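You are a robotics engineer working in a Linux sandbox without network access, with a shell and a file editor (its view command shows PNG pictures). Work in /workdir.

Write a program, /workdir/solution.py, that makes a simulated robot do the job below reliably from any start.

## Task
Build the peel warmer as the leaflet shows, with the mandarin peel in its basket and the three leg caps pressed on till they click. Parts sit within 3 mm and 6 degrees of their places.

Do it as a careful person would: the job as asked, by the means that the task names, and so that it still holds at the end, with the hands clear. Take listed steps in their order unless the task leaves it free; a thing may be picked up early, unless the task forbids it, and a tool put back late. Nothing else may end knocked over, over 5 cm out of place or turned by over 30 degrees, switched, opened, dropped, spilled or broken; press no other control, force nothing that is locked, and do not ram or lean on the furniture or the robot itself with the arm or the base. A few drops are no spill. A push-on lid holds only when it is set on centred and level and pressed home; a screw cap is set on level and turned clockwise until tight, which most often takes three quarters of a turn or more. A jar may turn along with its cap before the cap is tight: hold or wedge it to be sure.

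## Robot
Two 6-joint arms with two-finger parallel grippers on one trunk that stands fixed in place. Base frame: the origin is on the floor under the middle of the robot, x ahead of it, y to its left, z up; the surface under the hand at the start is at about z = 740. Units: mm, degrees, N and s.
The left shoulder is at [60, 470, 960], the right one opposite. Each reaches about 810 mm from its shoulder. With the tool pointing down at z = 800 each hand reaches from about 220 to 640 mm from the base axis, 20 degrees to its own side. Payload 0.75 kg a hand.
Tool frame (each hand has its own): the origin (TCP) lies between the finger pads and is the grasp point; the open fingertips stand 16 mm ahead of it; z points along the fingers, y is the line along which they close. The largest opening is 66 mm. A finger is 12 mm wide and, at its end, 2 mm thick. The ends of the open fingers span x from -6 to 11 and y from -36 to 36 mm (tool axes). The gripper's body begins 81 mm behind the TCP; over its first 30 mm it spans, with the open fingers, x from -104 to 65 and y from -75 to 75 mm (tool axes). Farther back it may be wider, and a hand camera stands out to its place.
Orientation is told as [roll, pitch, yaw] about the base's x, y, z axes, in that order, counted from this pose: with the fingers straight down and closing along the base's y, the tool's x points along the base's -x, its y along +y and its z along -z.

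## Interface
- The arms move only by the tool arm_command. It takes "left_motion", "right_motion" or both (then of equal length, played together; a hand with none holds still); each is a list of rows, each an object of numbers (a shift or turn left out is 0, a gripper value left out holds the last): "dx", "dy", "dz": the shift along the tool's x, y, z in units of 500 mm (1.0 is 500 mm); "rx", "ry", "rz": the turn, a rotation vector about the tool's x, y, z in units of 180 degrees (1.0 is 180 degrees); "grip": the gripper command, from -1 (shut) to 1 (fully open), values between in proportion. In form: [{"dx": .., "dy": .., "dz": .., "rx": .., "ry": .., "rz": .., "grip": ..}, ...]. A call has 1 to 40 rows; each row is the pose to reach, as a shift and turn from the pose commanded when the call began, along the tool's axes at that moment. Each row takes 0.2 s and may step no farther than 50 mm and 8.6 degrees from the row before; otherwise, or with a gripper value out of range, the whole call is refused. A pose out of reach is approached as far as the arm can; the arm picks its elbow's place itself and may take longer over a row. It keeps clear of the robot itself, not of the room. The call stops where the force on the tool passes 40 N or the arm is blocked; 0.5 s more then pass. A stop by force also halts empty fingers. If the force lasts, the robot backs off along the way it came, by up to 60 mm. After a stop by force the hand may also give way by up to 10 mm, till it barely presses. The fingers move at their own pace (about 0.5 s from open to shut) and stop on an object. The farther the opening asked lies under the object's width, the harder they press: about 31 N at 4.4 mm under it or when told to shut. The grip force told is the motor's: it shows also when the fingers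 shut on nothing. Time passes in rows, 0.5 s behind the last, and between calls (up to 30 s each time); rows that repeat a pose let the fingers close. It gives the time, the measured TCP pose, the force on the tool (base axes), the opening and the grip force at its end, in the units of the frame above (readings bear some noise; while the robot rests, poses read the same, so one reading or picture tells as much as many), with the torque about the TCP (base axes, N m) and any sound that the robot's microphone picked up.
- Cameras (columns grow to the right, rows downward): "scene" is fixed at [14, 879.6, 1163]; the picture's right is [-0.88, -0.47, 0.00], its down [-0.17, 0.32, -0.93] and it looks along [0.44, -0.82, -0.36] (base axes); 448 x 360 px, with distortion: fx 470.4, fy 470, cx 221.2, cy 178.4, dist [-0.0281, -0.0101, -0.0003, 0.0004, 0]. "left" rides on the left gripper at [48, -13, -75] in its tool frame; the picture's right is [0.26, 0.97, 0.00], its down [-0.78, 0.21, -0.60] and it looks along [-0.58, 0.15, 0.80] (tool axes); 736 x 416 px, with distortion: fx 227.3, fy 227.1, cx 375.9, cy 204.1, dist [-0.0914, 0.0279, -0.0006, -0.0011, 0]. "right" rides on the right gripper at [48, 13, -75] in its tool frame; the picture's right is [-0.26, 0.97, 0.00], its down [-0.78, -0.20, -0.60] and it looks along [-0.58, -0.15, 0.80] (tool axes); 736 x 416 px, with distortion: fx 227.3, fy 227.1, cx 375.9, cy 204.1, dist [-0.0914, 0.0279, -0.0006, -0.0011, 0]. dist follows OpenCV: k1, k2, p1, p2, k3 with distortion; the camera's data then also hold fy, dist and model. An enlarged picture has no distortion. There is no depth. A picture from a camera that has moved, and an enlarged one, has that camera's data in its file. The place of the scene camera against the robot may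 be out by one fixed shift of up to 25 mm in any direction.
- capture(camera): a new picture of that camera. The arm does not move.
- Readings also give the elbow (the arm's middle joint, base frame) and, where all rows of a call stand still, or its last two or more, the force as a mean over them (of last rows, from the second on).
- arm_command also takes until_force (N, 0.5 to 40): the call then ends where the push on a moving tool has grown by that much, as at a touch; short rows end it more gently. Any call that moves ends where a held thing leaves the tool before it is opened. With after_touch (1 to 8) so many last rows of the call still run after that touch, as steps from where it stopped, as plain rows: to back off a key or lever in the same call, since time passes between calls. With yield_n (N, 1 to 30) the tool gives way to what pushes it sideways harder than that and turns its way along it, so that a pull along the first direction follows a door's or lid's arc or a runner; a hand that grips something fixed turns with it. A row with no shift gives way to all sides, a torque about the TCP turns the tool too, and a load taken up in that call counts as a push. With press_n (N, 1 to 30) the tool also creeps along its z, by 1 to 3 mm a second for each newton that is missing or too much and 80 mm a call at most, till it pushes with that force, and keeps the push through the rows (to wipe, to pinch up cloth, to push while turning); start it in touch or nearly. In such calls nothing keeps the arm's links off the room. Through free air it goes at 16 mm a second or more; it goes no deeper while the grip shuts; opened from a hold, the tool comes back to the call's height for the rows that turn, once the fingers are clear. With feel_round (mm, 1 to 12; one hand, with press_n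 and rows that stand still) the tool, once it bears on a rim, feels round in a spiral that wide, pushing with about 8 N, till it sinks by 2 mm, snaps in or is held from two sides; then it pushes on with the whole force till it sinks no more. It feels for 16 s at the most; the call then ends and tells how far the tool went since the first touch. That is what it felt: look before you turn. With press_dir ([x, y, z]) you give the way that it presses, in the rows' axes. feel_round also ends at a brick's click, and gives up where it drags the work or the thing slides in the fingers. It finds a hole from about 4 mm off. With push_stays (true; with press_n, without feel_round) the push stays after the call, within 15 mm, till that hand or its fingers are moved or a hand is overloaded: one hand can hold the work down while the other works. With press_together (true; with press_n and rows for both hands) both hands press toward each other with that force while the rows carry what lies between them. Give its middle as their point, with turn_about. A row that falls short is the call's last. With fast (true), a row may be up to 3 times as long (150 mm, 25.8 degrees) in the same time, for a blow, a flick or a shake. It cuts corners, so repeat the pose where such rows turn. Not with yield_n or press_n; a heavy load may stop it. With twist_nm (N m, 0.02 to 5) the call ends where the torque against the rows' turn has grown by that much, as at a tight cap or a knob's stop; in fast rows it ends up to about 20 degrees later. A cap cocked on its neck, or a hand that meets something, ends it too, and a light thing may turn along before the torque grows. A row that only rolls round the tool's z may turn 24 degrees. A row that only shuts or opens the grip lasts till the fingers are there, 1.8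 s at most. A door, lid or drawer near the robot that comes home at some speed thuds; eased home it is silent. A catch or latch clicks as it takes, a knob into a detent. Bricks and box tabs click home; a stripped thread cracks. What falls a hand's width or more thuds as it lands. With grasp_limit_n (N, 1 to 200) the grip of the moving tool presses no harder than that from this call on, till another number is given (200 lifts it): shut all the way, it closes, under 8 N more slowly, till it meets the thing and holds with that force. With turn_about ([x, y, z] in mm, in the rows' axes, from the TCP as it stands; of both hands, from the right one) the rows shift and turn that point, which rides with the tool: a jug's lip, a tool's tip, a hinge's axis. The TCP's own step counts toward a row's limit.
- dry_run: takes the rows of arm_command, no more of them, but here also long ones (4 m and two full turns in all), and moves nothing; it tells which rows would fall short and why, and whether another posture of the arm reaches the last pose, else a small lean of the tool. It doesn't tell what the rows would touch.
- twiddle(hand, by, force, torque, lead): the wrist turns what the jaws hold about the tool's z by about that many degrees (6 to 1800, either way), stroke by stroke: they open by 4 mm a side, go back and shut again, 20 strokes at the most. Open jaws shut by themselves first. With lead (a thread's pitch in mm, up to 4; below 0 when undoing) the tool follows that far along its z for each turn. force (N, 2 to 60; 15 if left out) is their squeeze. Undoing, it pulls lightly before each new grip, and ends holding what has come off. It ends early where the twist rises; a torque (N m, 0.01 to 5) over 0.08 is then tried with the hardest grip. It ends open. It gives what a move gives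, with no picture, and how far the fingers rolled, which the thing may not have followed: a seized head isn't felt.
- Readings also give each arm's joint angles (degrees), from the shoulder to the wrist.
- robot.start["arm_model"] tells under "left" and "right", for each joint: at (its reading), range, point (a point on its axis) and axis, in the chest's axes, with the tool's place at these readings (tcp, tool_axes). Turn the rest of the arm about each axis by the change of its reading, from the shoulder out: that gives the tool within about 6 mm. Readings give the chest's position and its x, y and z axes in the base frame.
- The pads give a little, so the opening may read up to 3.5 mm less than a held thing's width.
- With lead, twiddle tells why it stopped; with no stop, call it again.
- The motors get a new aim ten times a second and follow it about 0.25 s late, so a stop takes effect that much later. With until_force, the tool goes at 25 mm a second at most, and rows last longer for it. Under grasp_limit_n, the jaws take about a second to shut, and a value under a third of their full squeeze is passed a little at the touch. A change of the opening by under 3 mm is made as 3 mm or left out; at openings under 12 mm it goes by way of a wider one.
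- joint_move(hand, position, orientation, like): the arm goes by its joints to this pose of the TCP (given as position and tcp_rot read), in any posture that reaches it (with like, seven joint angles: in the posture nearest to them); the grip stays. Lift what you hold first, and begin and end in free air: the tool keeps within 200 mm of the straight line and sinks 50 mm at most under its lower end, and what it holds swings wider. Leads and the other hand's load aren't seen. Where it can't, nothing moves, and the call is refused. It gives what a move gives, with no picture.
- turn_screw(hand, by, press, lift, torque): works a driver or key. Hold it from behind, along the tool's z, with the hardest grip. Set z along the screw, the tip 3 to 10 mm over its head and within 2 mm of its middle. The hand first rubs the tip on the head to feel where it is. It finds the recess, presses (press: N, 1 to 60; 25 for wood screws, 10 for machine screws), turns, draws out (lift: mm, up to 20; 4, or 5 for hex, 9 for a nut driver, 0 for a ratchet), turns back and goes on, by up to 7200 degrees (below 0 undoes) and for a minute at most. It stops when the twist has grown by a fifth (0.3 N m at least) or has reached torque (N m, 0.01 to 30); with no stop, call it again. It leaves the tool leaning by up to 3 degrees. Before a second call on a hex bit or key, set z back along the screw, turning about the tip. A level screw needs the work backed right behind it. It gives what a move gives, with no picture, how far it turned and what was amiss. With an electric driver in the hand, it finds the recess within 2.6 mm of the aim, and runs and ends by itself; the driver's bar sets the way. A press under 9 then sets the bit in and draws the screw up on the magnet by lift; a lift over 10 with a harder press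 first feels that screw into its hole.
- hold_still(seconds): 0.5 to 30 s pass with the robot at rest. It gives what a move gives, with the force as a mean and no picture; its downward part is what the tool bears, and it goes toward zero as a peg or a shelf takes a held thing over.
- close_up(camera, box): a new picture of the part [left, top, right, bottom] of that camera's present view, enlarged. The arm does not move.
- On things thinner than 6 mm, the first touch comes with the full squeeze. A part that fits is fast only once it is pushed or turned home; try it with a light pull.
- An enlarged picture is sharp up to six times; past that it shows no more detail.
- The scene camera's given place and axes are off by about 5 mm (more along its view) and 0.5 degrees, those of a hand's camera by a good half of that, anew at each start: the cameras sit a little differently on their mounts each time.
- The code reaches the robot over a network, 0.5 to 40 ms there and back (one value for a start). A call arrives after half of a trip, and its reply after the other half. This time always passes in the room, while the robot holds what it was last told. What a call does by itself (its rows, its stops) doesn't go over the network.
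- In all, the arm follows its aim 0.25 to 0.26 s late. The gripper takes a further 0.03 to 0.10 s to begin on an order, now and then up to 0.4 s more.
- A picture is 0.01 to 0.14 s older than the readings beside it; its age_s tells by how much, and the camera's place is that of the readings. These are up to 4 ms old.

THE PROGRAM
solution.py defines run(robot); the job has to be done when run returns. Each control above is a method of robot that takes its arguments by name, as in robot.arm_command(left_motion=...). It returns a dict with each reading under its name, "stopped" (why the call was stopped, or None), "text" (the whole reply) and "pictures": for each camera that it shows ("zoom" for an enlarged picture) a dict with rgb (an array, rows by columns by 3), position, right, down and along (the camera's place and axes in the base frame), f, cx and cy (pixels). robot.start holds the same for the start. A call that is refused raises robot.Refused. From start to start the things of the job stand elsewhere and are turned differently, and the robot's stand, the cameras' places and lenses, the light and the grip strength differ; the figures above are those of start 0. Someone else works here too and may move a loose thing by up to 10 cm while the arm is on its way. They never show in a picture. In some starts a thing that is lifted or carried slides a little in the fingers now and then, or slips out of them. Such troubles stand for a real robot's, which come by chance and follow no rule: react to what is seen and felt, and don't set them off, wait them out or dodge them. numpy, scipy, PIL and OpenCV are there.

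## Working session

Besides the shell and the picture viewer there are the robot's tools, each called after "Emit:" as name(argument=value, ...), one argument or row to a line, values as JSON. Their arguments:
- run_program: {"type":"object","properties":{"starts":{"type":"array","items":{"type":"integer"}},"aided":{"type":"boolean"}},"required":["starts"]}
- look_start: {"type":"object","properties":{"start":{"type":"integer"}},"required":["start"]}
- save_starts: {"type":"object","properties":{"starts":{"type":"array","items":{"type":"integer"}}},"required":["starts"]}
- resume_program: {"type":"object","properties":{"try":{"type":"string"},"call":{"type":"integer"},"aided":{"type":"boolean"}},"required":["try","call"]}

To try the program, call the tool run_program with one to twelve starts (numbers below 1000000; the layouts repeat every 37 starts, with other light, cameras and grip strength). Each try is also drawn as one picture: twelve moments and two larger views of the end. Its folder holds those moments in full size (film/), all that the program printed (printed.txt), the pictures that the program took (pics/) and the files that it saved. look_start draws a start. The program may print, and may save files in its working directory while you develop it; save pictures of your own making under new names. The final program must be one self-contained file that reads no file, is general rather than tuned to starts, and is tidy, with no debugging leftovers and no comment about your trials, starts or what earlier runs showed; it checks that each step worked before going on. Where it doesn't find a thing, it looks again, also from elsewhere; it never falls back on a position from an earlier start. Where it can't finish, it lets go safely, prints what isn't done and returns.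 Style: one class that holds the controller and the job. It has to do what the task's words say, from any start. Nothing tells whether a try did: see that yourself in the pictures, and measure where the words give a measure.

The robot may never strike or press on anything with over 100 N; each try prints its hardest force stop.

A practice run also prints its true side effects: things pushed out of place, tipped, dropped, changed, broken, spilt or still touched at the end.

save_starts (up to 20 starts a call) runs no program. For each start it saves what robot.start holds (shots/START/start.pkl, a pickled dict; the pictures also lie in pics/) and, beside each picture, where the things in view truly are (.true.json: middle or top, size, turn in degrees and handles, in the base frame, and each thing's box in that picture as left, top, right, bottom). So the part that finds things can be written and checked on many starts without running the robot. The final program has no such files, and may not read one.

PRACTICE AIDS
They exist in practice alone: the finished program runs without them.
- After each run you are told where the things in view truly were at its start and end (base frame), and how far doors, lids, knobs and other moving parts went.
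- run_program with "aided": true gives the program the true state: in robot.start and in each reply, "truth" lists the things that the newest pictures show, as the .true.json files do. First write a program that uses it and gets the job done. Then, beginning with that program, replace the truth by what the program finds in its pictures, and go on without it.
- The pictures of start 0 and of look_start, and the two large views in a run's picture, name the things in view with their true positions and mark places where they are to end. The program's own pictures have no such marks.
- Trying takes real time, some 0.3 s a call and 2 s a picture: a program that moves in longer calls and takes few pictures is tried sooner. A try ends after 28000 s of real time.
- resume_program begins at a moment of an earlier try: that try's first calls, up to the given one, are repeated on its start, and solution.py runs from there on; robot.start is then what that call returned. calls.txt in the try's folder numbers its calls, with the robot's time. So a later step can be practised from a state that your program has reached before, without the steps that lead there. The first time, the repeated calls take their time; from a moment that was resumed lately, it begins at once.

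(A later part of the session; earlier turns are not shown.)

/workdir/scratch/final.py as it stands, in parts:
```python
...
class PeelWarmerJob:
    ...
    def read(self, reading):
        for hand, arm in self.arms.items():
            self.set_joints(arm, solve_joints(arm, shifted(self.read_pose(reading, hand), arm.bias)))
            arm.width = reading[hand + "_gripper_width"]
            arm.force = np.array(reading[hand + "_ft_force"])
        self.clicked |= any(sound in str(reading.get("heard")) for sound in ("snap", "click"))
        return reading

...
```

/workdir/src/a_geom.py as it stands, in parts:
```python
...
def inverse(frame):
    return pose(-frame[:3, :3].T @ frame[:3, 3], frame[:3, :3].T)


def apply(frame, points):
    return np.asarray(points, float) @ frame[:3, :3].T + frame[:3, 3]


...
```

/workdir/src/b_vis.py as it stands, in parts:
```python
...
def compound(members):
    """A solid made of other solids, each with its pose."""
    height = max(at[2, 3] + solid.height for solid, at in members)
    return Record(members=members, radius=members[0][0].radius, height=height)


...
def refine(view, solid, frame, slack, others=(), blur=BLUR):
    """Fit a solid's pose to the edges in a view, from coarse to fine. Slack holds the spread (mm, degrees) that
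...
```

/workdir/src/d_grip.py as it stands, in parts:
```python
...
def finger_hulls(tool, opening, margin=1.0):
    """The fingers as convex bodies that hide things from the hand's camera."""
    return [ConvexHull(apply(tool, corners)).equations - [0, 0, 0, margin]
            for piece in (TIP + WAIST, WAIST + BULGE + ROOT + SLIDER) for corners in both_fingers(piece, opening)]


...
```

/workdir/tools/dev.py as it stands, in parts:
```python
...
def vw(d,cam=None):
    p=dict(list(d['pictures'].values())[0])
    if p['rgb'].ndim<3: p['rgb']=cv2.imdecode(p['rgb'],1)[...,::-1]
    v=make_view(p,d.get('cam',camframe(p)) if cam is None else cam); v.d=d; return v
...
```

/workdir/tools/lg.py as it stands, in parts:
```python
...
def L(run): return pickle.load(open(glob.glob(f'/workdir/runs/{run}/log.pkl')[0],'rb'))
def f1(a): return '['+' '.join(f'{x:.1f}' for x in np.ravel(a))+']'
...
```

View /workdir/scratch/o.png

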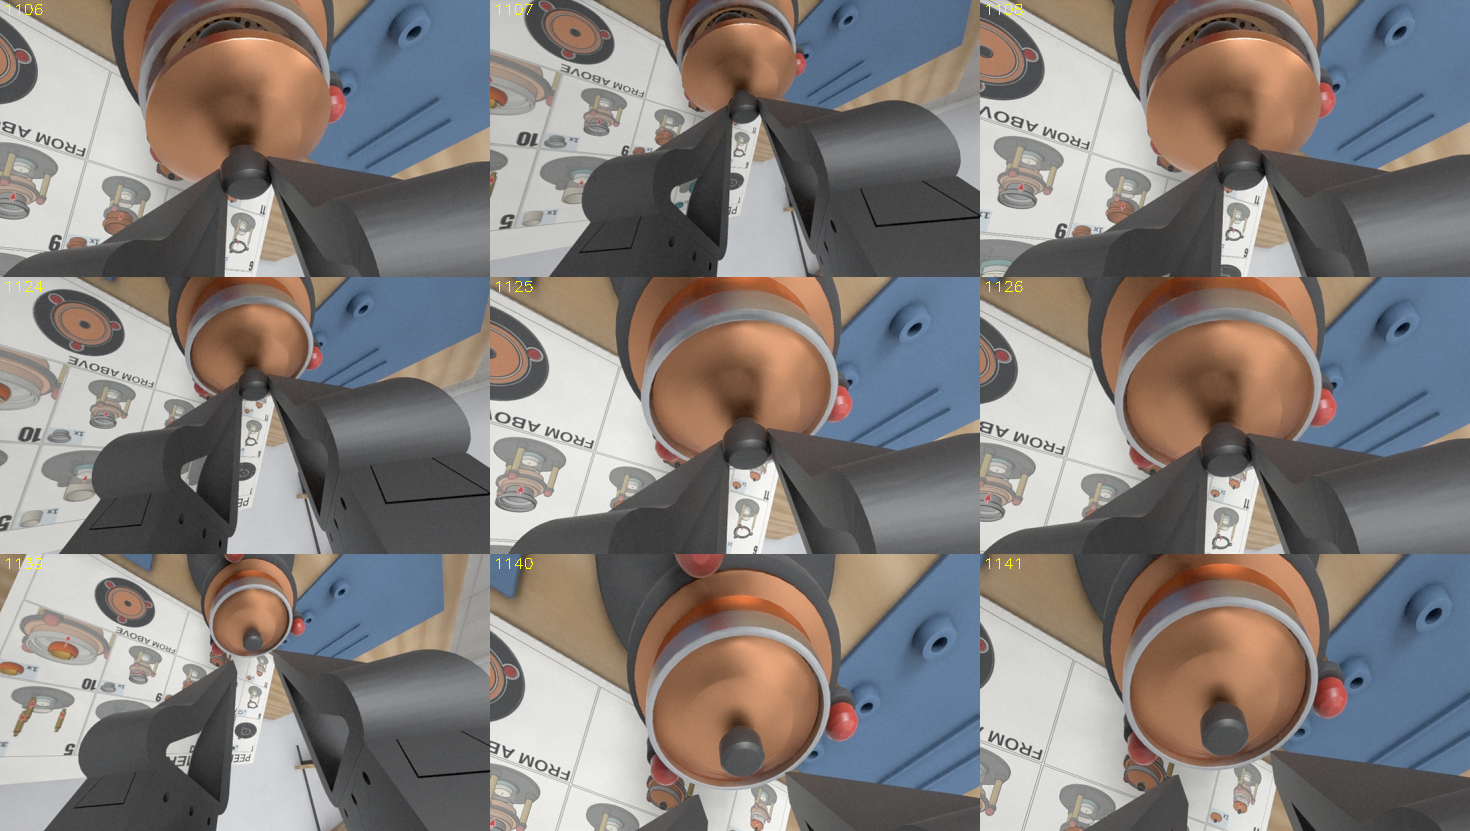

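```bash
cd /workdir && cat > scratch/q1.py <<'E'
exec(open('/workdir/tools/lg.py').read())
T={'038_start62':(-1,-1,-1,-1,-1,-1),'038_start73':(0,0,-1,0,-1,0),'038_start37':(0,-1,0,0,0,1),'038_start38':(1,0,0,-1,-1,-1),'038_start39':(1,0,0,0,-1,0),'038_start40':(-2,-1,-1,-1,-1,0),'038_start41':(-2,-1,-1,0,-1,-1),'038_start42':(-1,0,-1,0,0,0),'038_start43':(-1,0,-1,-1,-1,0),'038_start44':(-1,-1,-2,-2,-1,-2),'038_start45':(1,-1,1,-1,0,-1),'038_start46':(0,0,-1,0,-2,0),'040_start58':(-1,-1,-1,0,-1,-1),'040_start48':(-1,1,0,1,1,0)}
E1=[];E2=[];E3=[]
for r,t in T.items():
    log=L(r); t=np.reshape(t,(3,2))
    tr=[d for d in log if 'track' in d]
    def axis(d,lid):
        v=vw(d); v.fingers=finger_hulls(d['tool'],d['op']); B=d['track'][2]
        fixed=compound([(SHAPES[k],h) for k,h in d['asm'] if k not in('pot','basket','peel','lid')])
        oth={k:Record(solid=SHAPES[k],frame=B@h) for k,h in d['asm'] if k in('pot','basket')}
        oth['lid']=Record(solid=SHAPES['lid'],frame=lid)
        f=refine(v,fixed,B,(3,.5),list(oth.values()),(14,)+BLUR)
        return f,v,oth
    f,v,oth=axis(tr[-3],tr[-1]['track'][2])
    pot=refine(v,SHAPES['pot'],oth['pot'].frame,(1.2,.4),[oth['basket'],oth['lid']]).frame
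    k,l=[d['track'][2] for d in tr[-2:]]
    w=np.array([(x-f.frame)[:2,3] for x in(pot,k,l)])
    o=np.array([(f.frame[:3,:3]@np.r_[apply(inverse(f.frame),x[:3,3])[:2],0])[:2] for x in(pot,k,l)])
    c=[d for d in tr if 'centre' in d['stack'] and d['tag']=='lid']
    g=axis(c[0],c[-1]['track'][2])[0]
    top=lambda F:apply(F,[0,0,120])
    print(r[-2:],f'f{f.found:.2f} n{f.count:.0f}',t.ravel(),'world',f1(w),'own',f1(o),f'| at centre f{g.found:.2f} n{g.count:.0f}',f1(top(g.frame)-top(c[0]['track'][2])))
    E1.append(w-t);E2.append(o-t)
for E in(E1,E2): print(f1(np.mean(E,0)),f1(np.std(E,0)))
E
python3 scratch/q1.py
```

```text
62 f0.50 n165 [-1 -1 -1 -1 -1 -1] world [-0.1 -0.2 -0.0 0.2 -0.5 0.1] own [-0.1 -0.2 -0.1 0.2 -0.5 0.1] | at centre f0.51 n108 [0.3 0.0 -0.2]
73 f0.51 n118 [ 0  0 -1  0 -1  0] world [0.5 0.8 -0.1 0.7 0.2 1.4] own [0.6 0.7 0.0 0.5 0.3 1.2] | at centre f0.57 n58 [-0.3 -0.5 0.3]
37 f0.52 n105 [ 0 -1  0  0  0  1] world [-0.2 -0.5 0.2 0.0 0.6 1.2] own [0.3 0.0 0.8 0.7 1.5 2.2] | at centre f0.60 n59 [0.1 0.2 0.1]
38 f0.52 n117 [ 1  0  0 -1 -1 -1] world [0.7 0.2 0.4 0.1 0.7 0.5] own [0.5 0.0 0.1 -0.2 0.3 0.2] | at centre f0.55 n67 [-0.3 -0.2 0.3]
39 f0.50 n114 [ 1  0  0  0 -1  0] world [0.7 -0.1 0.2 -0.5 0.9 0.1] own [0.9 0.4 0.4 0.1 1.1 1.0] | at centre f0.58 n71 [-0.3 -0.0 0.2]
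40 f0.51 n110 [-2 -1 -1 -1 -1  0] world [-0.6 0.4 -0.7 0.6 -0.3 1.4] own [-0.1 0.4 -0.0 0.5 0.6 1.3] | at centre f0.59 n61 [-0.2 -0.2 -0.1]
41 f0.53 n101 [-2 -1 -1  0 -1 -1] world [-0.8 -0.8 -0.2 -0.5 0.4 -1.4] own [-0.4 -0.9 0.4 -0.6 1.1 -1.6] | at centre f0.53 n55 [0.1 1.0 0.3]
42 f0.51 n106 [-1  0 -1  0  0  0] world [-0.4 0.2 -0.5 0.3 0.1 0.0] own [0.0 0.3 0.1 0.4 0.9 0.1] | at centre f0.58 n60 [0.1 -0.2 0.2]
43 f0.47 n106 [-1  0 -1 -1 -1  0] world [0.4 0.1 0.7 -0.2 1.0 0.9] own [0.0 0.4 0.3 0.3 0.4 1.6] | at centre f0.54 n64 [-0.0 -0.1 0.2]
44 f0.55 n114 [-1 -1 -2 -2 -1 -2] world [-1.0 0.1 -1.5 -0.5 -0.8 -0.6] own [-0.5 0.2 -0.8 -0.4 0.1 -0.5] | at centre f0.63 n56 [0.8 0.0 -0.2]
45 f0.52 n139 [ 1 -1  1 -1  0 -1] world [0.8 -0.1 0.4 -0.2 0.9 0.2] own [0.8 -0.0 0.4 -0.1 1.0 0.4] | at centre f0.59 n73 [-0.3 0.2 0.2]
46 f0.55 n136 [ 0  0 -1  0 -2  0] world [0.6 0.7 -0.1 0.6 0.2 1.1] own [0.6 0.4 -0.2 0.3 0.0 0.6] | at centre f0.56 n70 [-0.3 -0.3 0.1]
58 f0.59 n86 [-1 -1 -1  0 -1 -1] world [-0.4 -0.0 -1.1 0.8 -0.5 1.0] own [0.0 -0.3 -0.6 0.4 0.3 0.6] | at centre f0.60 n53 [0.3 -0.1 -0.0]
48 f0.46 n92 [-1  1  0  1  1  0] world [-0.5 1.8 0.0 1.8 0.8 2.1] own [-0.0 1.1 0.6 1.0 1.7 1.0] | at centre f0.48 n60 [-0.3 -1.3 0.2]
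[0.5 0.6 0.5 0.7 1.0 1.0] [0.6 0.4 0.6 0.6 0.7 0.7]
[0.7 0.6 0.7 0.7 1.3 1.0] [0.7 0.4 0.5 0.6 0.5 0.6]
```

```bash
cd /workdir && ls && wc -l src/*.py && cat src/g_act.py
```

```text
pics
runs
scratch
shots
solution.py
src
start0
tools
  100 src/a_geom.py
  288 src/b_vis.py
   55 src/c_shapes.py
  166 src/c_tint.py
   78 src/d_grip.py
  143 src/d_kin.py
  157 src/e_ctl.py
  343 src/f_look.py
  123 src/f_plan.py
  408 src/g_act.py
    4 src/h_run.py
 1865 total

    # ---- Plans

    def carrier(self, thing):
        """The part that a part goes onto."""
        return next(other for other in self.parts if other.kind == thing.mate)

    def seat(self, thing):
        """Where a part is to end, on its carrier as that was last seen."""
        carrier = self.carrier(thing)
        return pose(apply(carrier.frame, [*thing.place, thing.seat - carrier.seat]), about_z(heading(self.base.frame)))

    def is_seated(self, thing, aside=2.8, above=2.5, tilt=4):
        miss = middle_of(thing) - apply(self.seat(thing), EZ * thing.solid.height / 2)
        return np.hypot(*miss[:2]) < aside and abs(miss[2]) < above and tilt_of(thing.frame) < tilt

    def is_near_seat(self, thing):
        return self.is_seated(thing, 15, 30, 40)

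    def picks(self, arm, thing):
        """The ways to take hold of a part where it lies, easiest first. Those that were tried before come later."""
        tilt, options = tilt_of(thing.frame), []
        if tilt > 5 and thing.kind != "ring":
            level = np.cross(EZ, thing.frame[:3, 2]) @ thing.frame[:3, :3]
            thing.frame = thing.frame @ pose(rotation=about_z(np.degrees(np.arctan2(-level[0], level[1]))))
        leans = (-20, -10, 0, 10, 20, 30, 40, 45, 50, 55, 60) if tilt < 45 else range(-175, 176, 5)
        azimuths = (0, 180) if 45 < tilt < 135 else range(0, 360, 15)
        for lean, side, azimuth in product(leans, (1, -1) if thing.hold[0] else (0,), azimuths):
            hold = grasp(thing.kind, lean, side, azimuth, lying=tilt > 45)
            tool = thing.frame @ hold
            if tool[2, 2] < -0.48 and not (thing.kind == "ring" and abs((azimuth + 90 * side) % 120 - 60) > 20):
                cost = self.effort(arm, tool, thing.width + 2 * thing.gap, rise=30)
                cost += 2 * sum(angle_of(inverse(failed) @ tool) < 25 for failed in thing.tried) ** 2
                if cost < np.inf:
                    options.append(Record(hold=hold, lean=lean, side=side, azimuth=azimuth, cost=cost))
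        return sorted(options, key=lambda option: option.cost)

    def placing(self, arm, thing, grip, leeway=0.0):
        """The easiest way to seat a part with some grip: its cost, and where the part is let go, from its seat."""
        seat, best = self.seat(thing), (np.inf, None)
        for drop in range(0, 46, 5) if thing.kind == "peel" else (0,):
            for spin in range(0, 360, 120 if thing.kind == "ring" else 12):
                end = pose(drop * EZ, about_z(spin))
                tool = seat @ end @ inverse(grip)
                cost = self.effort(arm, tool, thing.width + 7, thing.entry + 30, [thing], leeway) + drop / 2
                best = min(best, (cost, end), key=lambda option: option[0])
        return best

    def plan(self, arm, thing):
        """The easiest hold that serves both to pick a part up and to seat it: its cost, and the hold."""
        placings, best = {}, (np.inf, None)
        for option in self.picks(arm, thing):
            if option.cost >= best[0]:
                break
            key = (option.lean, option.side, option.azimuth % 120 if thing.kind == "ring" else 0)
            if key not in placings:
                usable = -20 <= option.lean <= (85 if thing.kind == "leg" else 60)
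                placings[key] = self.placing(arm, thing, inverse(option.hold))[0] if usable else np.inf
            cost = option.cost + placings[key] + ((option.lean - 22) / 20) ** 2
            best = min(best, (cost, option.hold), key=lambda option: option[0])
        return best

    def free_spots(self, arm, thing):
        """A few places on flat, free ground near a part, within an arm's reach. For an upright part they suit the
        arm that is nearer to its seat."""
        taker = self.arm_for(self.seat(thing)[:3, 3]) if tilt_of(thing.origin) < 45 else arm
        own, other, moved = (np.linalg.norm((GRID - point)[..., :2], axis=2)
                             for point in (arm.shoulder, taker.shoulder, thing.origin[:3, 3]))
        room = np.max([distance_transform_edt(self.ground == level) for level in (0, BOARD)], axis=0) * CELL
        for near in self.others(thing):
            room = np.minimum(room, np.linalg.norm((GRID - middle_of(near))[..., :2], axis=2) - near.solid.radius - 12)
        size = max(thing.solid.radius, thing.solid.height / 2)
        cost = np.abs(other - 410) + 3 * np.maximum(own - 600, 0) + 0.5 * moved
        cost += 3 * np.maximum(max(thing.solid.radius + 40, size + 15) - room, 0)
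        cost[room < size + 6] = np.inf
        spots = []
        while len(spots) < 4 and cost.min() < np.inf:
            cell = np.unravel_index(cost.argmin(), cost.shape)
            spots.append(GRID[cell] + (self.table + self.ground[cell] - self.dip) * EZ)
            cost[np.linalg.norm(GRID - GRID[cell], axis=2) < 60] = np.inf
        return spots

    def resting(self, arm, thing, grip, spots, leeway=0.0):
        """The easiest way to put a part down with some grip, upright if that can be, or else lying so that a
        leaning hand can take it next and stand it up: its cost and the part's pose."""
        across, best = unit(grip[1, :3] * [1, 1, 0]), (np.inf, None)
        tips = (90, -90) if thing.kind == "leg" else (0, 90, -90) if thing.kind in ROLLERS else (0,)
        for tip, spin in product(tips, range(0, 360, 20)):
            rotation = about_z(spin) @ turn(across * np.radians(tip))
            body, axis = (thing.solid.hull - EZ * thing.solid.height / 2) @ rotation.T, rotation[:, 2]
            for rank, spot in enumerate(spots):
                frame = pose(spot - EZ * body[:, 2].min() - axis * thing.solid.height / 2, rotation)
                tool = frame @ inverse(grip)
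                if tool[2, 2] < -0.55:
                    cost = self.effort(arm, tool, thing.width + 7, 30, [thing], leeway) + 0.3 * rank
                    if tip and cost + 30 < best[0]:
                        onward = leaning(np.degrees(np.arctan2(-axis[1], -axis[0])), 30)
                        onward = pose(apply(tool, PAD * EZ) + 3 * EZ, onward) @ pose(-PAD * EZ)
                        cost += min(self.effort(arm, onward, thing.width + 7, 30, [thing]), 15)
                    best = min(best, (cost + 30 * bool(tip), frame), key=lambda option: option[0])
        return best

    def plan_righting(self, arm, thing):
        """The easiest hold by which a part can be put down in a better way or place: its cost, and the hold."""
        spots, restings, best = self.free_spots(arm, thing), {}, (np.inf, None)
        for option in self.picks(arm, thing):
            key = (option.lean, option.side)
            if key not in restings:
                restings[key] = self.resting(arm, thing, inverse(option.hold), spots)[0]
            best = min(best, (option.cost + restings[key], option.hold), key=lambda option: option[0])
        return best

    # ---- Handling

    def grip_at(self, arm, thing, hold):
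        """Bring the fingers round a thing, measuring it on the way, and shut them."""
        self.set_fingers(arm, thing.width + 2 * thing.gap)
        for back in (60, 25):
            (self.travel if back == 60 else self.slide)(arm, backed(thing.frame @ hold, back), rest=3)
            before = thing.frame
            if not self.track(arm, thing, (3, 1.5)) or np.linalg.norm((thing.frame - before)[:3, 3]) > 15:
                raise RuntimeError("it is not where it was")
        tool = thing.frame @ hold
        for back in (15, 7, 2):
            self.steer(arm, backed(tool, back))
        self.settle(arm, tool, within=(0.9, 0.7))
        self.set_fingers(arm, 0, thing.squeeze)
        if not thing.width - 8 < arm.width < thing.width + 5:
            raise RuntimeError("the fingers did not close on it")

    def pick(self, arm, thing, hold):
        self.grip_at(arm, thing, hold)
        tool = tool_at(arm, arm.q)
        thing.grip, thing.origin, arm.held = inverse(tool) @ thing.frame, thing.frame, thing
        if thing.kind == "leg":
            for height in (3, 7, 12, 17):
                self.steer(arm, shifted(tool, height * EZ), thing.grip[:3, 3])
        self.slide(arm, shifted(tool, 35 * EZ), rest=3)
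        self.check_hold(arm)

    def check_hold(self, arm):
        """Measure how the held part lies in the fingers."""
        thing = arm.held
        if arm.width < thing.width - 8 or not self.track(arm, thing, (2, 4)) and thing.kind != "peel":
            raise RuntimeError("it is not seen in the fingers")

    def lower(self, arm, tool, point, force):
        """Let a point of a held part down to its place, giving way sideways and pushing lightly where it sticks.
        Tells how far above that place it has come to rest."""
        start = tool_at(arm, arm.q)
        miss, behind, push = apply(start, point) - apply(tool, point), 0.0, 0.0
        tool = shifted(start, -miss)
        while miss[2] > (0.6 if behind < 2 else 1.3):
            stuck = behind > 5
            if stuck and push >= force:
                break
            step = 0.0 if stuck else np.clip(miss[2], 1.5, 3.0)
            wanted = np.r_[0.4 * miss[:2], miss[2] - step]
            after = wanted + self.steer(arm, shifted(tool, wanted), point, push=1.6 * stuck)
            sunk, miss = miss[2] - after[2], after
            behind, push = max(0.0, behind + step - sunk), max(0.0, push + 1.6 * stuck - sunk / 2)
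        return miss[2]

    def centre(self, arm, thing):
        """Shift a nested part through its play toward the base's axis, so that the plays do not add up."""
        self.relax(arm)
        self.sight(arm, thing)
        if self.track(arm, thing, (2, 4)):
            aside = (self.base.frame - thing.frame)[:3, 3] * [1, 1, 0]
            self.settle(arm, shifted(tool_at(arm, arm.q), aside), thing.grip[:3, 3], (0.9, 2.0))

    def press(self, arm, point, limit):
        """Push straight down, harder and harder, until it clicks or the force has reached a limit."""
        start = tool_at(arm, arm.q)
        for _ in range(12):
            sunk = (apply(tool_at(arm, arm.q), point) - apply(start, point))[2]
            if self.clicked or np.linalg.norm(arm.force) > limit or sunk < -12:
                break
            self.steer(arm, shifted(start, sunk * EZ), point, push=4.0)

    def press_cap(self, cap):
        """Press a cap that is on its pin with the tips of the shut fingers."""
        top, options = apply(cap.frame, cap.solid.height * EZ), []
        for arm, turn_by, lean in product(self.arms.values(), range(-60, 61, 20), (0, 10, 20, 30, 40)):
            tip = np.array([min(lean / 4, 4), 0, 16])
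            rotation = leaning(bearing(arm, top) + turn_by, lean)
            tool = pose(top - rotation @ tip, rotation)
            options.append((self.effort(arm, tool, 0, 30, [cap]) + lean / 20, arm, tool, tip))
        cost, arm, tool, tip = min(options, key=lambda option: option[0])
        if cost == np.inf:
            raise RuntimeError("there is no way to press it")
        self.set_fingers(arm, 0)
        self.travel(arm, backed(tool, 70))
        if not self.track(arm, cap, (3, 1.5)):
            raise RuntimeError("it is not where it was")
        tool = shifted(tool, apply(cap.frame, cap.solid.height * EZ) - top)
        self.slide(arm, shifted(tool, 10 * EZ))
        self.settle(arm, shifted(tool, 4 * EZ), tip)
        self.clicked = False
        self.lower(arm, shifted(tool, -11 * EZ), tip, 8)
        self.press(arm, tip, 33)
        self.relax(arm)
        self.slide(arm, backed(shifted(tool, 15 * EZ), 50), rest=3)
        return self.clicked or self.track(arm, cap, (2, 2)) and self.is_seated(cap)

    def let_go(self, arm):
        thing = arm.held
        self.relax(arm)
        arm.held = None
        self.set_fingers(arm, thing.width + 7)
        tool = tool_at(arm, arm.q)
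        self.steer(arm, backed(tool, 5))
        self.slide(arm, backed(tool, 60), rest=3)

    def sight(self, arm, thing):
        """Measure the base, and the part that another goes onto. Tells whether either was seen."""
        seen, carrier = self.track(arm, self.base, (3, 0.5)), self.carrier(thing)
        return carrier is not self.base and self.track(arm, carrier, (1.2 if seen else 3, 0.4)) or seen

    def put_on(self, arm, thing):
        """Carry a held part to its seat, line it up by sight and set it in. Where it sticks, lift it and aim anew."""
        def above(height, aside=(0, 0)):
            return shifted(self.seat(thing) @ end, [*aside, max(height - end[2, 3], 0)]) @ inverse(thing.grip)

        for first in (True, False):
            end = self.placing(arm, thing, thing.grip, leeway=2.0)[1]
            if end is None:
                raise RuntimeError("it cannot be seated as it lies in the fingers")
            self.travel(arm, above(thing.entry + 35))
            self.check_hold(arm)
            if self.sight(arm, thing) or not first:
                break
            self.find_base_again(arm)
        self.slide(arm, above(thing.entry + 16), rest=3)
        for aside in SEARCH_PATTERN:
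            for height in (thing.entry + 9, thing.entry + 4):
                self.check_hold(arm)
                self.sight(arm, thing)
                self.settle(arm, above(height, aside), thing.grip[:3, 3], (0.8, 2.0))
            self.settle(arm, above(thing.entry + 1.5, aside), thing.grip[:3, 3], (0.45, 1.5))
            self.clicked = False
            left = self.lower(arm, above(0, aside), thing.grip[:3, 3], {"peel": 0, "cap": 8}.get(thing.kind, 4))
            if left < thing.entered:
                if thing.kind == "cap":
                    self.press(arm, thing.grip[:3, 3], 26)
                if thing.kind in ("pot", "basket", "lid"):
                    self.centre(arm, thing)
                return self.let_go(arm)
            self.relax(arm)
            self.slide(arm, shifted(tool_at(arm, arm.q), (thing.entry + 22 - left) * EZ))
            self.slide(arm, above(thing.entry + 14), rest=3)
        raise RuntimeError("it does not go in")

    def put_down(self, arm, thing):
        """Put a held part on free ground, or else back where it was."""
        frame = self.resting(arm, thing, thing.grip, self.free_spots(arm, thing), leeway=1.0)[1]
        if frame is None or thing.kind == "leg" and tilt_of(thing.origin) < 10:
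            frame = thing.origin
        tool, point = frame @ inverse(thing.grip), thing.grip[:3, 3]
        self.travel(arm, shifted(tool, 45 * EZ))
        self.slide(arm, shifted(tool, 22 * EZ))
        self.settle(arm, shifted(tool, 19 * EZ), point)
        self.lower(arm, shifted(tool, -1.5 * EZ), point, 1)
        self.let_go(arm)
        thing.fallen = thing.fallen or tilt_of(frame) > 45

    def has_dropped(self, arm):
        """Whether the held part is gone. The opening cannot tell that of a part held by its thin wall."""
        thing = arm.held
        return arm.width < thing.width - 8 or arm.slipped or thing.hold[0] > 0 and not self.track(arm, thing, (2, 4))

    def recover(self, arm):
        """Get a hand clear after a setback, putting down what it still holds."""
        thing = arm.held
        if thing and self.has_dropped(arm):
            thing.fallen, arm.held = True, None
            if not self.is_near_seat(thing):
                self.lose(thing)
        if arm.held:
            self.slide(arm, shifted(tool_at(arm, arm.q), 30 * EZ))
            self.take_aim(arm)
            self.track(arm, thing, (2, 4))
            self.put_down(arm, thing)
        elif not arm.parked:
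            if tool_at(arm, arm.q)[2, 3] < self.table + 200:
                self.set_fingers(arm, max(arm.opening, arm.width + 10))
                self.slide(arm, backed(tool_at(arm, arm.q), 40))
            self.take_aim(arm)

    # ---- The job

    def peel_is_in(self, arm, peel):
        """Whether a warm colour is seen at the bottom of the grey basket."""
        basket = self.carrier(peel)
        self.set_fingers(arm, 0)
        options = self.viewpoints(arm, middle_of(basket), (200, 240, 280))
        self.go_look(arm, options, lambda o: o.strain + 30 * o.sight[2])
        self.sight(arm, peel)
        view = self.close_look(arm, basket)
        steps = range(-24, 25, 3)
        places = apply(basket.frame, [p for p in product(steps, steps, (4, 12, 20)) if np.hypot(*p[:2]) < 25])
        places = places[~hidden_by_solid(basket.solid, basket.frame, places, view.frame[:3, 3])]
        red, _, blue = sample(view.tone, project(view, places)[0][None])[0].T
        return np.ptp(np.percentile(red - blue, [10, 88])) > 0.18

    def sits(self, arm, thing):
        """Check that a part is in its seat. A cap that is on its pin but has not clicked is pressed home."""
        if thing.kind == "peel":
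            return self.peel_is_in(arm, thing)
        if thing.kind == "cap" and self.clicked:
            return True
        self.sight(arm, thing)
        before, thing.frame = thing.frame, self.seat(thing)
        if self.track(arm, thing, (2, 2), strict=True):
            if thing.kind == "cap" and self.is_seated(thing, 5, 12, 25):
                return self.press_cap(thing)
            if self.is_seated(thing):
                return True
        thing.frame = before
        return False

    def mount(self, thing):
        """One attempt at a part: seat it, or put it down so that it can be seated. Tells whether it sits."""
        may_sit = thing.fallen and (thing.frame is None or self.is_near_seat(thing))
        if may_sit or self.base.last is not None:
            arm = self.arm_for(middle_of(self.base))
            self.find_base_again(arm)
            if may_sit and self.sits(arm, thing):
                return True
        arm = self.inspect(thing)
        if thing.kind == "cap" and self.is_seated(thing, 5, 12, 25):
            return self.press_cap(thing)
        if self.is_near_seat(thing) and self.sits(arm, thing):
            return True
        thing.origin = thing.frame
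        for plan in (self.plan, self.plan_righting):
            _, hold, arm = min(((*plan(arm, thing), arm) for arm in self.arms.values()), key=lambda option: option[0])
            if hold is not None:
                break
        else:
            raise RuntimeError("there is no way to take it")
        thing.tried.append(thing.frame @ hold)
        self.pick(arm, thing, hold)
        if plan == self.plan_righting:
            self.put_down(arm, thing)
            return False
        self.put_on(arm, thing)
        thing.fallen = True
        return self.sits(arm, thing)

    def next_part(self, kind):
        """A loose part of some kind. Legs and caps go first to the socket that is farthest from their arm."""
        loose = [thing for thing in self.parts if thing.kind == kind and thing.home is None]
        thing = min(loose, key=lambda t: np.inf if t.frame is None else t.frame[0, 3])
        if kind in ("leg", "cap"):
            shoulder = self.arms["left" if kind == "leg" else "right"].shoulder
            taken = [other.place for other in self.parts if other.kind == kind and other.home is not None]
            thing.place = max(set(SOCKETS) - set(taken),
                              key=lambda place: np.linalg.norm(apply(self.base.frame, [*place, 0]) - shoulder))
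        return thing

    def get_clear(self):
        """Free both hands; where a held part cannot be put down, try again, and at last just let it go."""
        for arm in self.arms.values():
            for last in (False, False, True):
                try:
                    if last and arm.held:
                        self.let_go(arm)
                    self.recover(arm)
                    break
                except self.setbacks as setback:
                    print(f"{arm.hand} hand: {setback}")

    def fit_part(self, thing):
        self.clicked = False
        while thing.attempts < 12:
            try:
                if self.mount(thing):
                    thing.home = pose([*thing.place, thing.seat])
                    return self.move_base(self.base.frame)
                print(f"{thing.name}: not seated yet")
            except self.setbacks as setback:
                print(f"{thing.name}: {setback}")
                self.get_clear()
            thing.attempts += 1
        raise RuntimeError(f"the {thing.name} could not be fitted")

    def build(self):
        self.get_ready()
        point = self.base.frame[:3, 3] + 50 * EX
        self.look_over(self.arm_for(point), point, (360, 400), slope=0.35)
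        self.find(self.parts)
        for kind in [thing.kind for thing in self.parts[1:]]:
            self.fit_part(self.next_part(kind))

    def run(self):
        try:
            self.build()
        except self.setbacks as setback:
            print(f"Giving up: {setback}")
            self.get_clear()
        for arm in self.arms.values():
            try:
                self.park(arm)
            except self.setbacks as setback:
                print(f"{arm.hand} hand: {setback}")
        missing = [thing.name for thing in self.parts if thing.home is None]
        print("Not fitted: " + ", ".join(missing) if missing else "The peel warmer is built.")
```

```bash
cd /workdir && cat src/e_ctl.py && cat src/c_shapes.py
```

```text
class PeelWarmerJob:
    """The arm controller and the job."""

    def __init__(self, robot):
        self.robot = robot
        self.setbacks = (RuntimeError, ValueError, cv2.error, robot.Refused)
        self.arms = {hand: self.describe_arm(hand) for hand in HANDS}
        self.table = 740.0
        self.ground = np.full(GRID.shape[:2], np.nan)
        self.relief = np.full(GRID.shape[:2], BOARD)
        self.dip = 0.0
        self.span = (-570.0, 570.0)
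        self.leaflet = None
        self.sightings = []
        self.parts = [Record(kind=kind, solid=SHAPES[kind], frame=None, grip=None, home=None, last=None, fallen=False,
                             share=0.0, place=(0, 0), origin=None, attempts=0, tried=[], **vars(PARTS[kind]))
                      for kind in PARTS for _ in range(3 if kind in ("leg", "cap") else 1)]
        self.base = self.parts[0]
        self.base.home = np.eye(4)
        self.stands = []
        self.clicked = False
        self.read(robot.start)

    @property
    def things(self):
        """All that is known to be on the table."""
        return [thing for thing in self.parts + self.stands if thing.frame is not None]

    @property
    def assembly(self):
        """The base with all that is seated on it, as one thing."""
        members = [(thing.solid, thing.home) for thing in self.parts if thing.home is not None]
        return Record(kind="base", solid=compound(members), frame=self.base.frame)

    # ---- Arms

    def describe_arm(self, hand):
        start = self.robot.start
        model = start["arm_model"][hand]
        shoulder, elbow, wrist = (np.array(model["point"][k]) for k in (1, 3, 5))
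        links = np.linalg.norm([elbow - shoulder, wrist - elbow, model["tcp"] - wrist], axis=1)
        tool, camera = self.read_pose(start, hand), self.picture_pose(start["pictures"][hand])
        mount = pose(CAMERA_PLACES[hand], tool[:3, :3].T @ camera[:3, :3])
        return Record(hand=hand, shoulder=shoulder + start["chest position"], links=links, mount=mount, eye=mount,
                      bias=(camera - tool @ mount)[:3, 3], trim=np.zeros(16), aim=None, way=np.zeros(6),
                      opening=66.0, held=None, wood=None, parked=False, slipped=False)

    @staticmethod
    def read_pose(reading, hand):
        rotation = Rotation.from_euler("xyz", reading[hand + "_tcp_rot"], degrees=True).as_matrix()
        return pose(reading[hand + "_position"], rotation @ TOOL_DOWN)

    @staticmethod
    def picture_pose(picture):
        axes = np.array([picture["right"], picture["down"], picture["along"]]).T
        return pose(picture["position"], Rotation.from_matrix(axes).as_matrix())

    def read(self, reading):
        for hand, arm in self.arms.items():
            self.set_joints(arm, solve_joints(arm, shifted(self.read_pose(reading, hand), arm.bias)))
            arm.width = reading[hand + "_gripper_width"]
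            arm.force = np.array(reading[hand + "_ft_force"])
        self.clicked |= any(sound in str(reading.get("heard")) for sound in ("snap", "click"))
        return reading

    @staticmethod
    def set_joints(arm, q):
        arm.q = q
        if arm.held:
            arm.held.frame = tool_at(arm, q) @ arm.held.grip

    def take_aim(self, arm):
        """Give the motors a known aim at the arm's present place."""
        aim = forward(arm, arm.q + lag(arm, arm.q).mean(axis=0))
        angles = Rotation.from_matrix(aim[:3, :3] @ TOOL_DOWN).as_euler("xyz", degrees=True)
        self.read(self.robot.joint_move(hand=arm.hand, position=aim[:3, 3].tolist(), orientation=angles.tolist()))
        arm.aim = solve_joints(arm, aim)

    def send(self, arm, aims, pace=45.0, rest=2, **options):
        """Lead the motors through some joint aims, at most pace (mm) in a row, and let them rest."""
        rows, last, arm.parked = [], arm.aim, False
        for aim in aims:
            count = 1
            while True:
                steps = [last + (aim - last) * k / count for k in range(count + 1)]
                frames = [forward(arm, q) for q in steps]
                moves = np.array([twist_to(a, b) for a, b in zip(frames, frames[1:])])
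                excess = max(np.linalg.norm(moves[:, :3], axis=1).max() / pace,
                             np.degrees(np.linalg.norm(moves[:, 3:], axis=1).max()) / 8,
                             np.degrees(np.abs(aim - last).max()) / count / 12)
                if excess <= 1:
                    break
                count = int(np.ceil(count * excess))
            rows += steps[1:]
            last = aim
        rows += [last] * rest
        while rows:
            origin, batch = inverse(forward(arm, arm.aim)), []
            for q in rows[:40]:
                step = origin @ forward(arm, q)
                if batch and angle_of(step) > 150:
                    break
                values = np.r_[step[:3, 3] / 500, turn_vector(step[:3, :3]) / np.pi, arm.opening / 33 - 1]
                batch.append(dict(zip(("dx", "dy", "dz", "rx", "ry", "rz", "grip"), values.tolist())))
            reply = self.read(self.robot.arm_command(**{arm.hand + "_motion": batch}, **options))
            arm.aim, rows = rows[len(batch) - 1], rows[len(batch):]
            arm.slipped = "left the tool" in (reply["stopped"] or "")
            if reply["stopped"]:
                arm.aim = arm.q
                raise RuntimeError(reply["stopped"])
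        if rest and np.abs(arm.aim - arm.q).max() > np.radians(8):
            self.take_aim(arm)
            raise RuntimeError("the arm does not get there")

    def drive(self, arm, path, pace=45.0, rest=2):
        """Bring the readings along a joint path. Each aim leads its joint by the lag that friction causes."""
        aims, last, lead = [], arm.q, np.clip(arm.aim - arm.q, *lag(arm, arm.q))
        for q in path:
            way = np.clip((q - last) / np.radians(0.1), -1, 1)
            backward, onward = lag(arm, q)
            lead = lead + np.abs(way) * (np.where(way > 0, onward, backward) - lead)
            aims.append(q + lead)
            arm.way, last = np.where(np.abs(way) > 0.5, np.sign(way), arm.way), q
        self.send(arm, aims, pace, rest)

    def steer(self, arm, tool, point=PAD * EZ, slack=1.0, push=0.0):
        """One small, exact step toward a tool pose, with a further push (N) straight down if asked."""
        step = fine_step(arm, tool, point, slack)
        step += push * -jacobian(arm, arm.q, apply(tool, point))[2] / STIFFNESS
        play = 0.8 * np.ptp(lag(arm, arm.q), axis=0) * np.sign(step) * (step * arm.way < 0)
        arm.way = np.where(step != 0, np.sign(step), arm.way)
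        self.send(arm, [arm.aim + step + play], pace=6, rest=1)
        return apply(tool_at(arm, arm.q), point) - apply(tool, point)

    def settle(self, arm, tool, point=PAD * EZ, within=(0.4, 1.5)):
        """Steer a point of the tool to its place, within some millimetres sideways and in height. Stop pushing if
        it has come down on something."""
        behind = 0.0
        for _ in range(7):
            now = tool_at(arm, arm.q)
            miss = apply(now, point) - apply(tool, point)
            if np.hypot(*miss[:2]) < within[0] and abs(miss[2]) < within[1] and angle_of(inverse(now) @ tool) < 1.5:
                break
            above = self.steer(arm, tool, point, within[1] / within[0])[2]
            behind = behind + above if above > max(1, miss[2] - 0.5) else 0.0
            if behind > 6:
                return self.relax(arm)

    def relax(self, arm):
        """Stop pushing."""
        self.send(arm, [arm.q + np.clip(arm.aim - arm.q, *lag(arm, arm.q))], rest=1)

    def set_fingers(self, arm, opening, squeeze=200):
        arm.opening = float(min(opening, 66))
        self.send(arm, [], rest=3 if opening else 8 if squeeze < 30 else 5, grasp_limit_n=squeeze)


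# ---- The kit

AXIS = [(0, 0)]
SOCKETS = [(62 * np.cos(a), 62 * np.sin(a)) for a in np.radians([0, 120, 240])]
SHAPES = {
    "base": shape((AXIS, [(0, 0), (79.8, 0), (79.8, 10, .3), (78.2, 12, .3), (0, 12)]),
                  (SOCKETS, [(5.1, 12), (11.9, 12, .3), (10.4, 30, .7), (6, 30, .5), (5.1, 28.6, .7)]),
                  (AXIS, [(0, 12), (3.6, 12, .5), (3.6, 15.6), (2.5, 17.5), (0, 17.5)]),
                  (AXIS, [(29.9, 12), (33.8, 12), (33.8, 15.2), (32.8, 16.2), (30.9, 16.2), (29.9, 15.2)])),
    "holder": shape((AXIS, [(4.5, 1.3), (5.6, 0, .5), (23.5, 0), (24, .6), (24, 12, .4), (21, 12, .5), (20, 11, .5),
                            (20, 7, .3), (4.5, 7, 1)])),
    "tealight": shape((AXIS, [(0, 0), (18, 0), (19, 1), (19, 15.2), (18.75, 16, 1), (0, 16)])),
    "chimney": shape((AXIS, [(25.9, 0, 1), (29, 0, 1), (29, 52.1, 1), (25.9, 52.1, 1)]), clear=True),
    "leg": shape((AXIS, [(0, 0), (3.8, 0, .5), (4.9, 1.4, .5), (4.9, 18), (7.5, 18, .7), (7.5, 99.8, 1), (4, 99.8, .5),
                         (4, 116.6, .7), (1.9, 119, .7), (0, 119)])),
    "stand": shape((AXIS, [(5.1, 0), (13.5, 0), (11, 18, .5), (5.1, 18, .5)])),
    "ring": shape((AXIS, [(43.1, 0, .3), (54.15, 0), (54.15, 8, .5), (44, 8, .3), (43.1, 7.1, .3)]),
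                  (SOCKETS, [(4.8, 1.3), (5.9, 0), (10.65, 0), (10.65, 8, .3), (4.8, 8, .8)])),
    "cap": shape((AXIS, [(4.15, 1, .7), (5.15, 0, .5), (7, 0, .3), (9, 2.9, .3), (9, 11, .5), (7, 15, .5), (3, 18, .5),
                         (0, 18), (0, 13), (4.15, 13)])),
    "pot": shape((AXIS, [(0, 0), (36.8, 0), (41.9, 4.1), (41.9, 38.2), (50, 38.2, .3), (50, 40.8, .7), (41.9, 40.8, .3),
                         (41.9, 56, 1), (39.1, 56, 1), (39.1, 2.7, .4), (0, 2.7)])),
    "basket": shape((AXIS, [(0, 0), (28.9, 0), (30.3, 2.5), (30.3, 23.8), (38.3, 30.8), (38.3, 36.2), (43, 36.2),
                            (43, 49, 1), (40.3, 49, 1), (40.3, 38.8, .3), (35.1, 38.8, .7), (35.1, 31, .7),
                            (28.1, 24, .7), (28.1, 2), (0, 2)])),
    "peel": shape((AXIS, [(12.5, 0), (15.3, 0), (17.4, 5), (18, 10), (17.4, 15), (15.3, 20, 1), (12.5, 20, 1),
                          (15, 10)])),
    "lid": shape((AXIS, [(0, 0), (38.7, 0), (39.6, 1.1), (39.6, 5.7, 1), (26.2, 11.8, .4), (5.8, 14.6), (5.8, 20),
                         (7.9, 20), (10, 22), (10, 30.9, .5), (8, 33, .5), (0, 33)])),
}


def part(name, materials, hold, width, squeeze, mate, seat, entry, entered):
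    return Record(name=name, materials=materials, hold=hold, width=width, squeeze=squeeze, mate=mate, seat=seat,
                  entry=entry, entered=entered, gap=min(7, (66 - width) / 2))


# In the leaflet's order. Where the fingers hold a part (radius, height), its width there and the squeeze it bears;
# the part that it goes onto and the height of its seat; how far above the seat it first meets anything, and how far
# above the seat it is surely on its way in.
PARTS = {
    "base": part("base", ["black"], (0, 25), 22, 200, None, 0, 0, 0),
    "holder": part("tealight holder", ["teal"], (0, 11), 48, 20, "base", 12, 6, 2.5),
    "tealight": part("tealight", ["white"], (0, 13.5), 38, 8, "holder", 19, 5, 2.5),
    "chimney": part("glass chimney", ["grey", "white"], (0, 42), 58, 15, "base", 12, 24, 2.2),
    "leg": part("leg", ["brass", "orange"], (0, 82), 15, 200, "base", 12, 18, 9),
    "ring": part("pot ring", ["black"], (48.5, 7.5), 11.3, 200, "base", 112, 19, 8),
    "cap": part("leg cap", ["red"], (0, 8.5), 18, 200, "ring", 120, 11, 7),
    "pot": part("copper pot", ["copper"], (40.5, 49), 2.8, 200, "ring", 81.8, 38, 10),
    "basket": part("steeping basket", ["grey", "white"], (41.6, 47), 2.7, 200, "pot", 101.6, 36, 3),
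    "peel": part("mandarin peel", ["orange", "copper"], (0, 13), 34, 4, "basket", 103.6, 47, 7),
    "lid": part("copper lid", ["copper"], (0, 27), 20, 200, "basket", 140.4, 9, 4),
}
```

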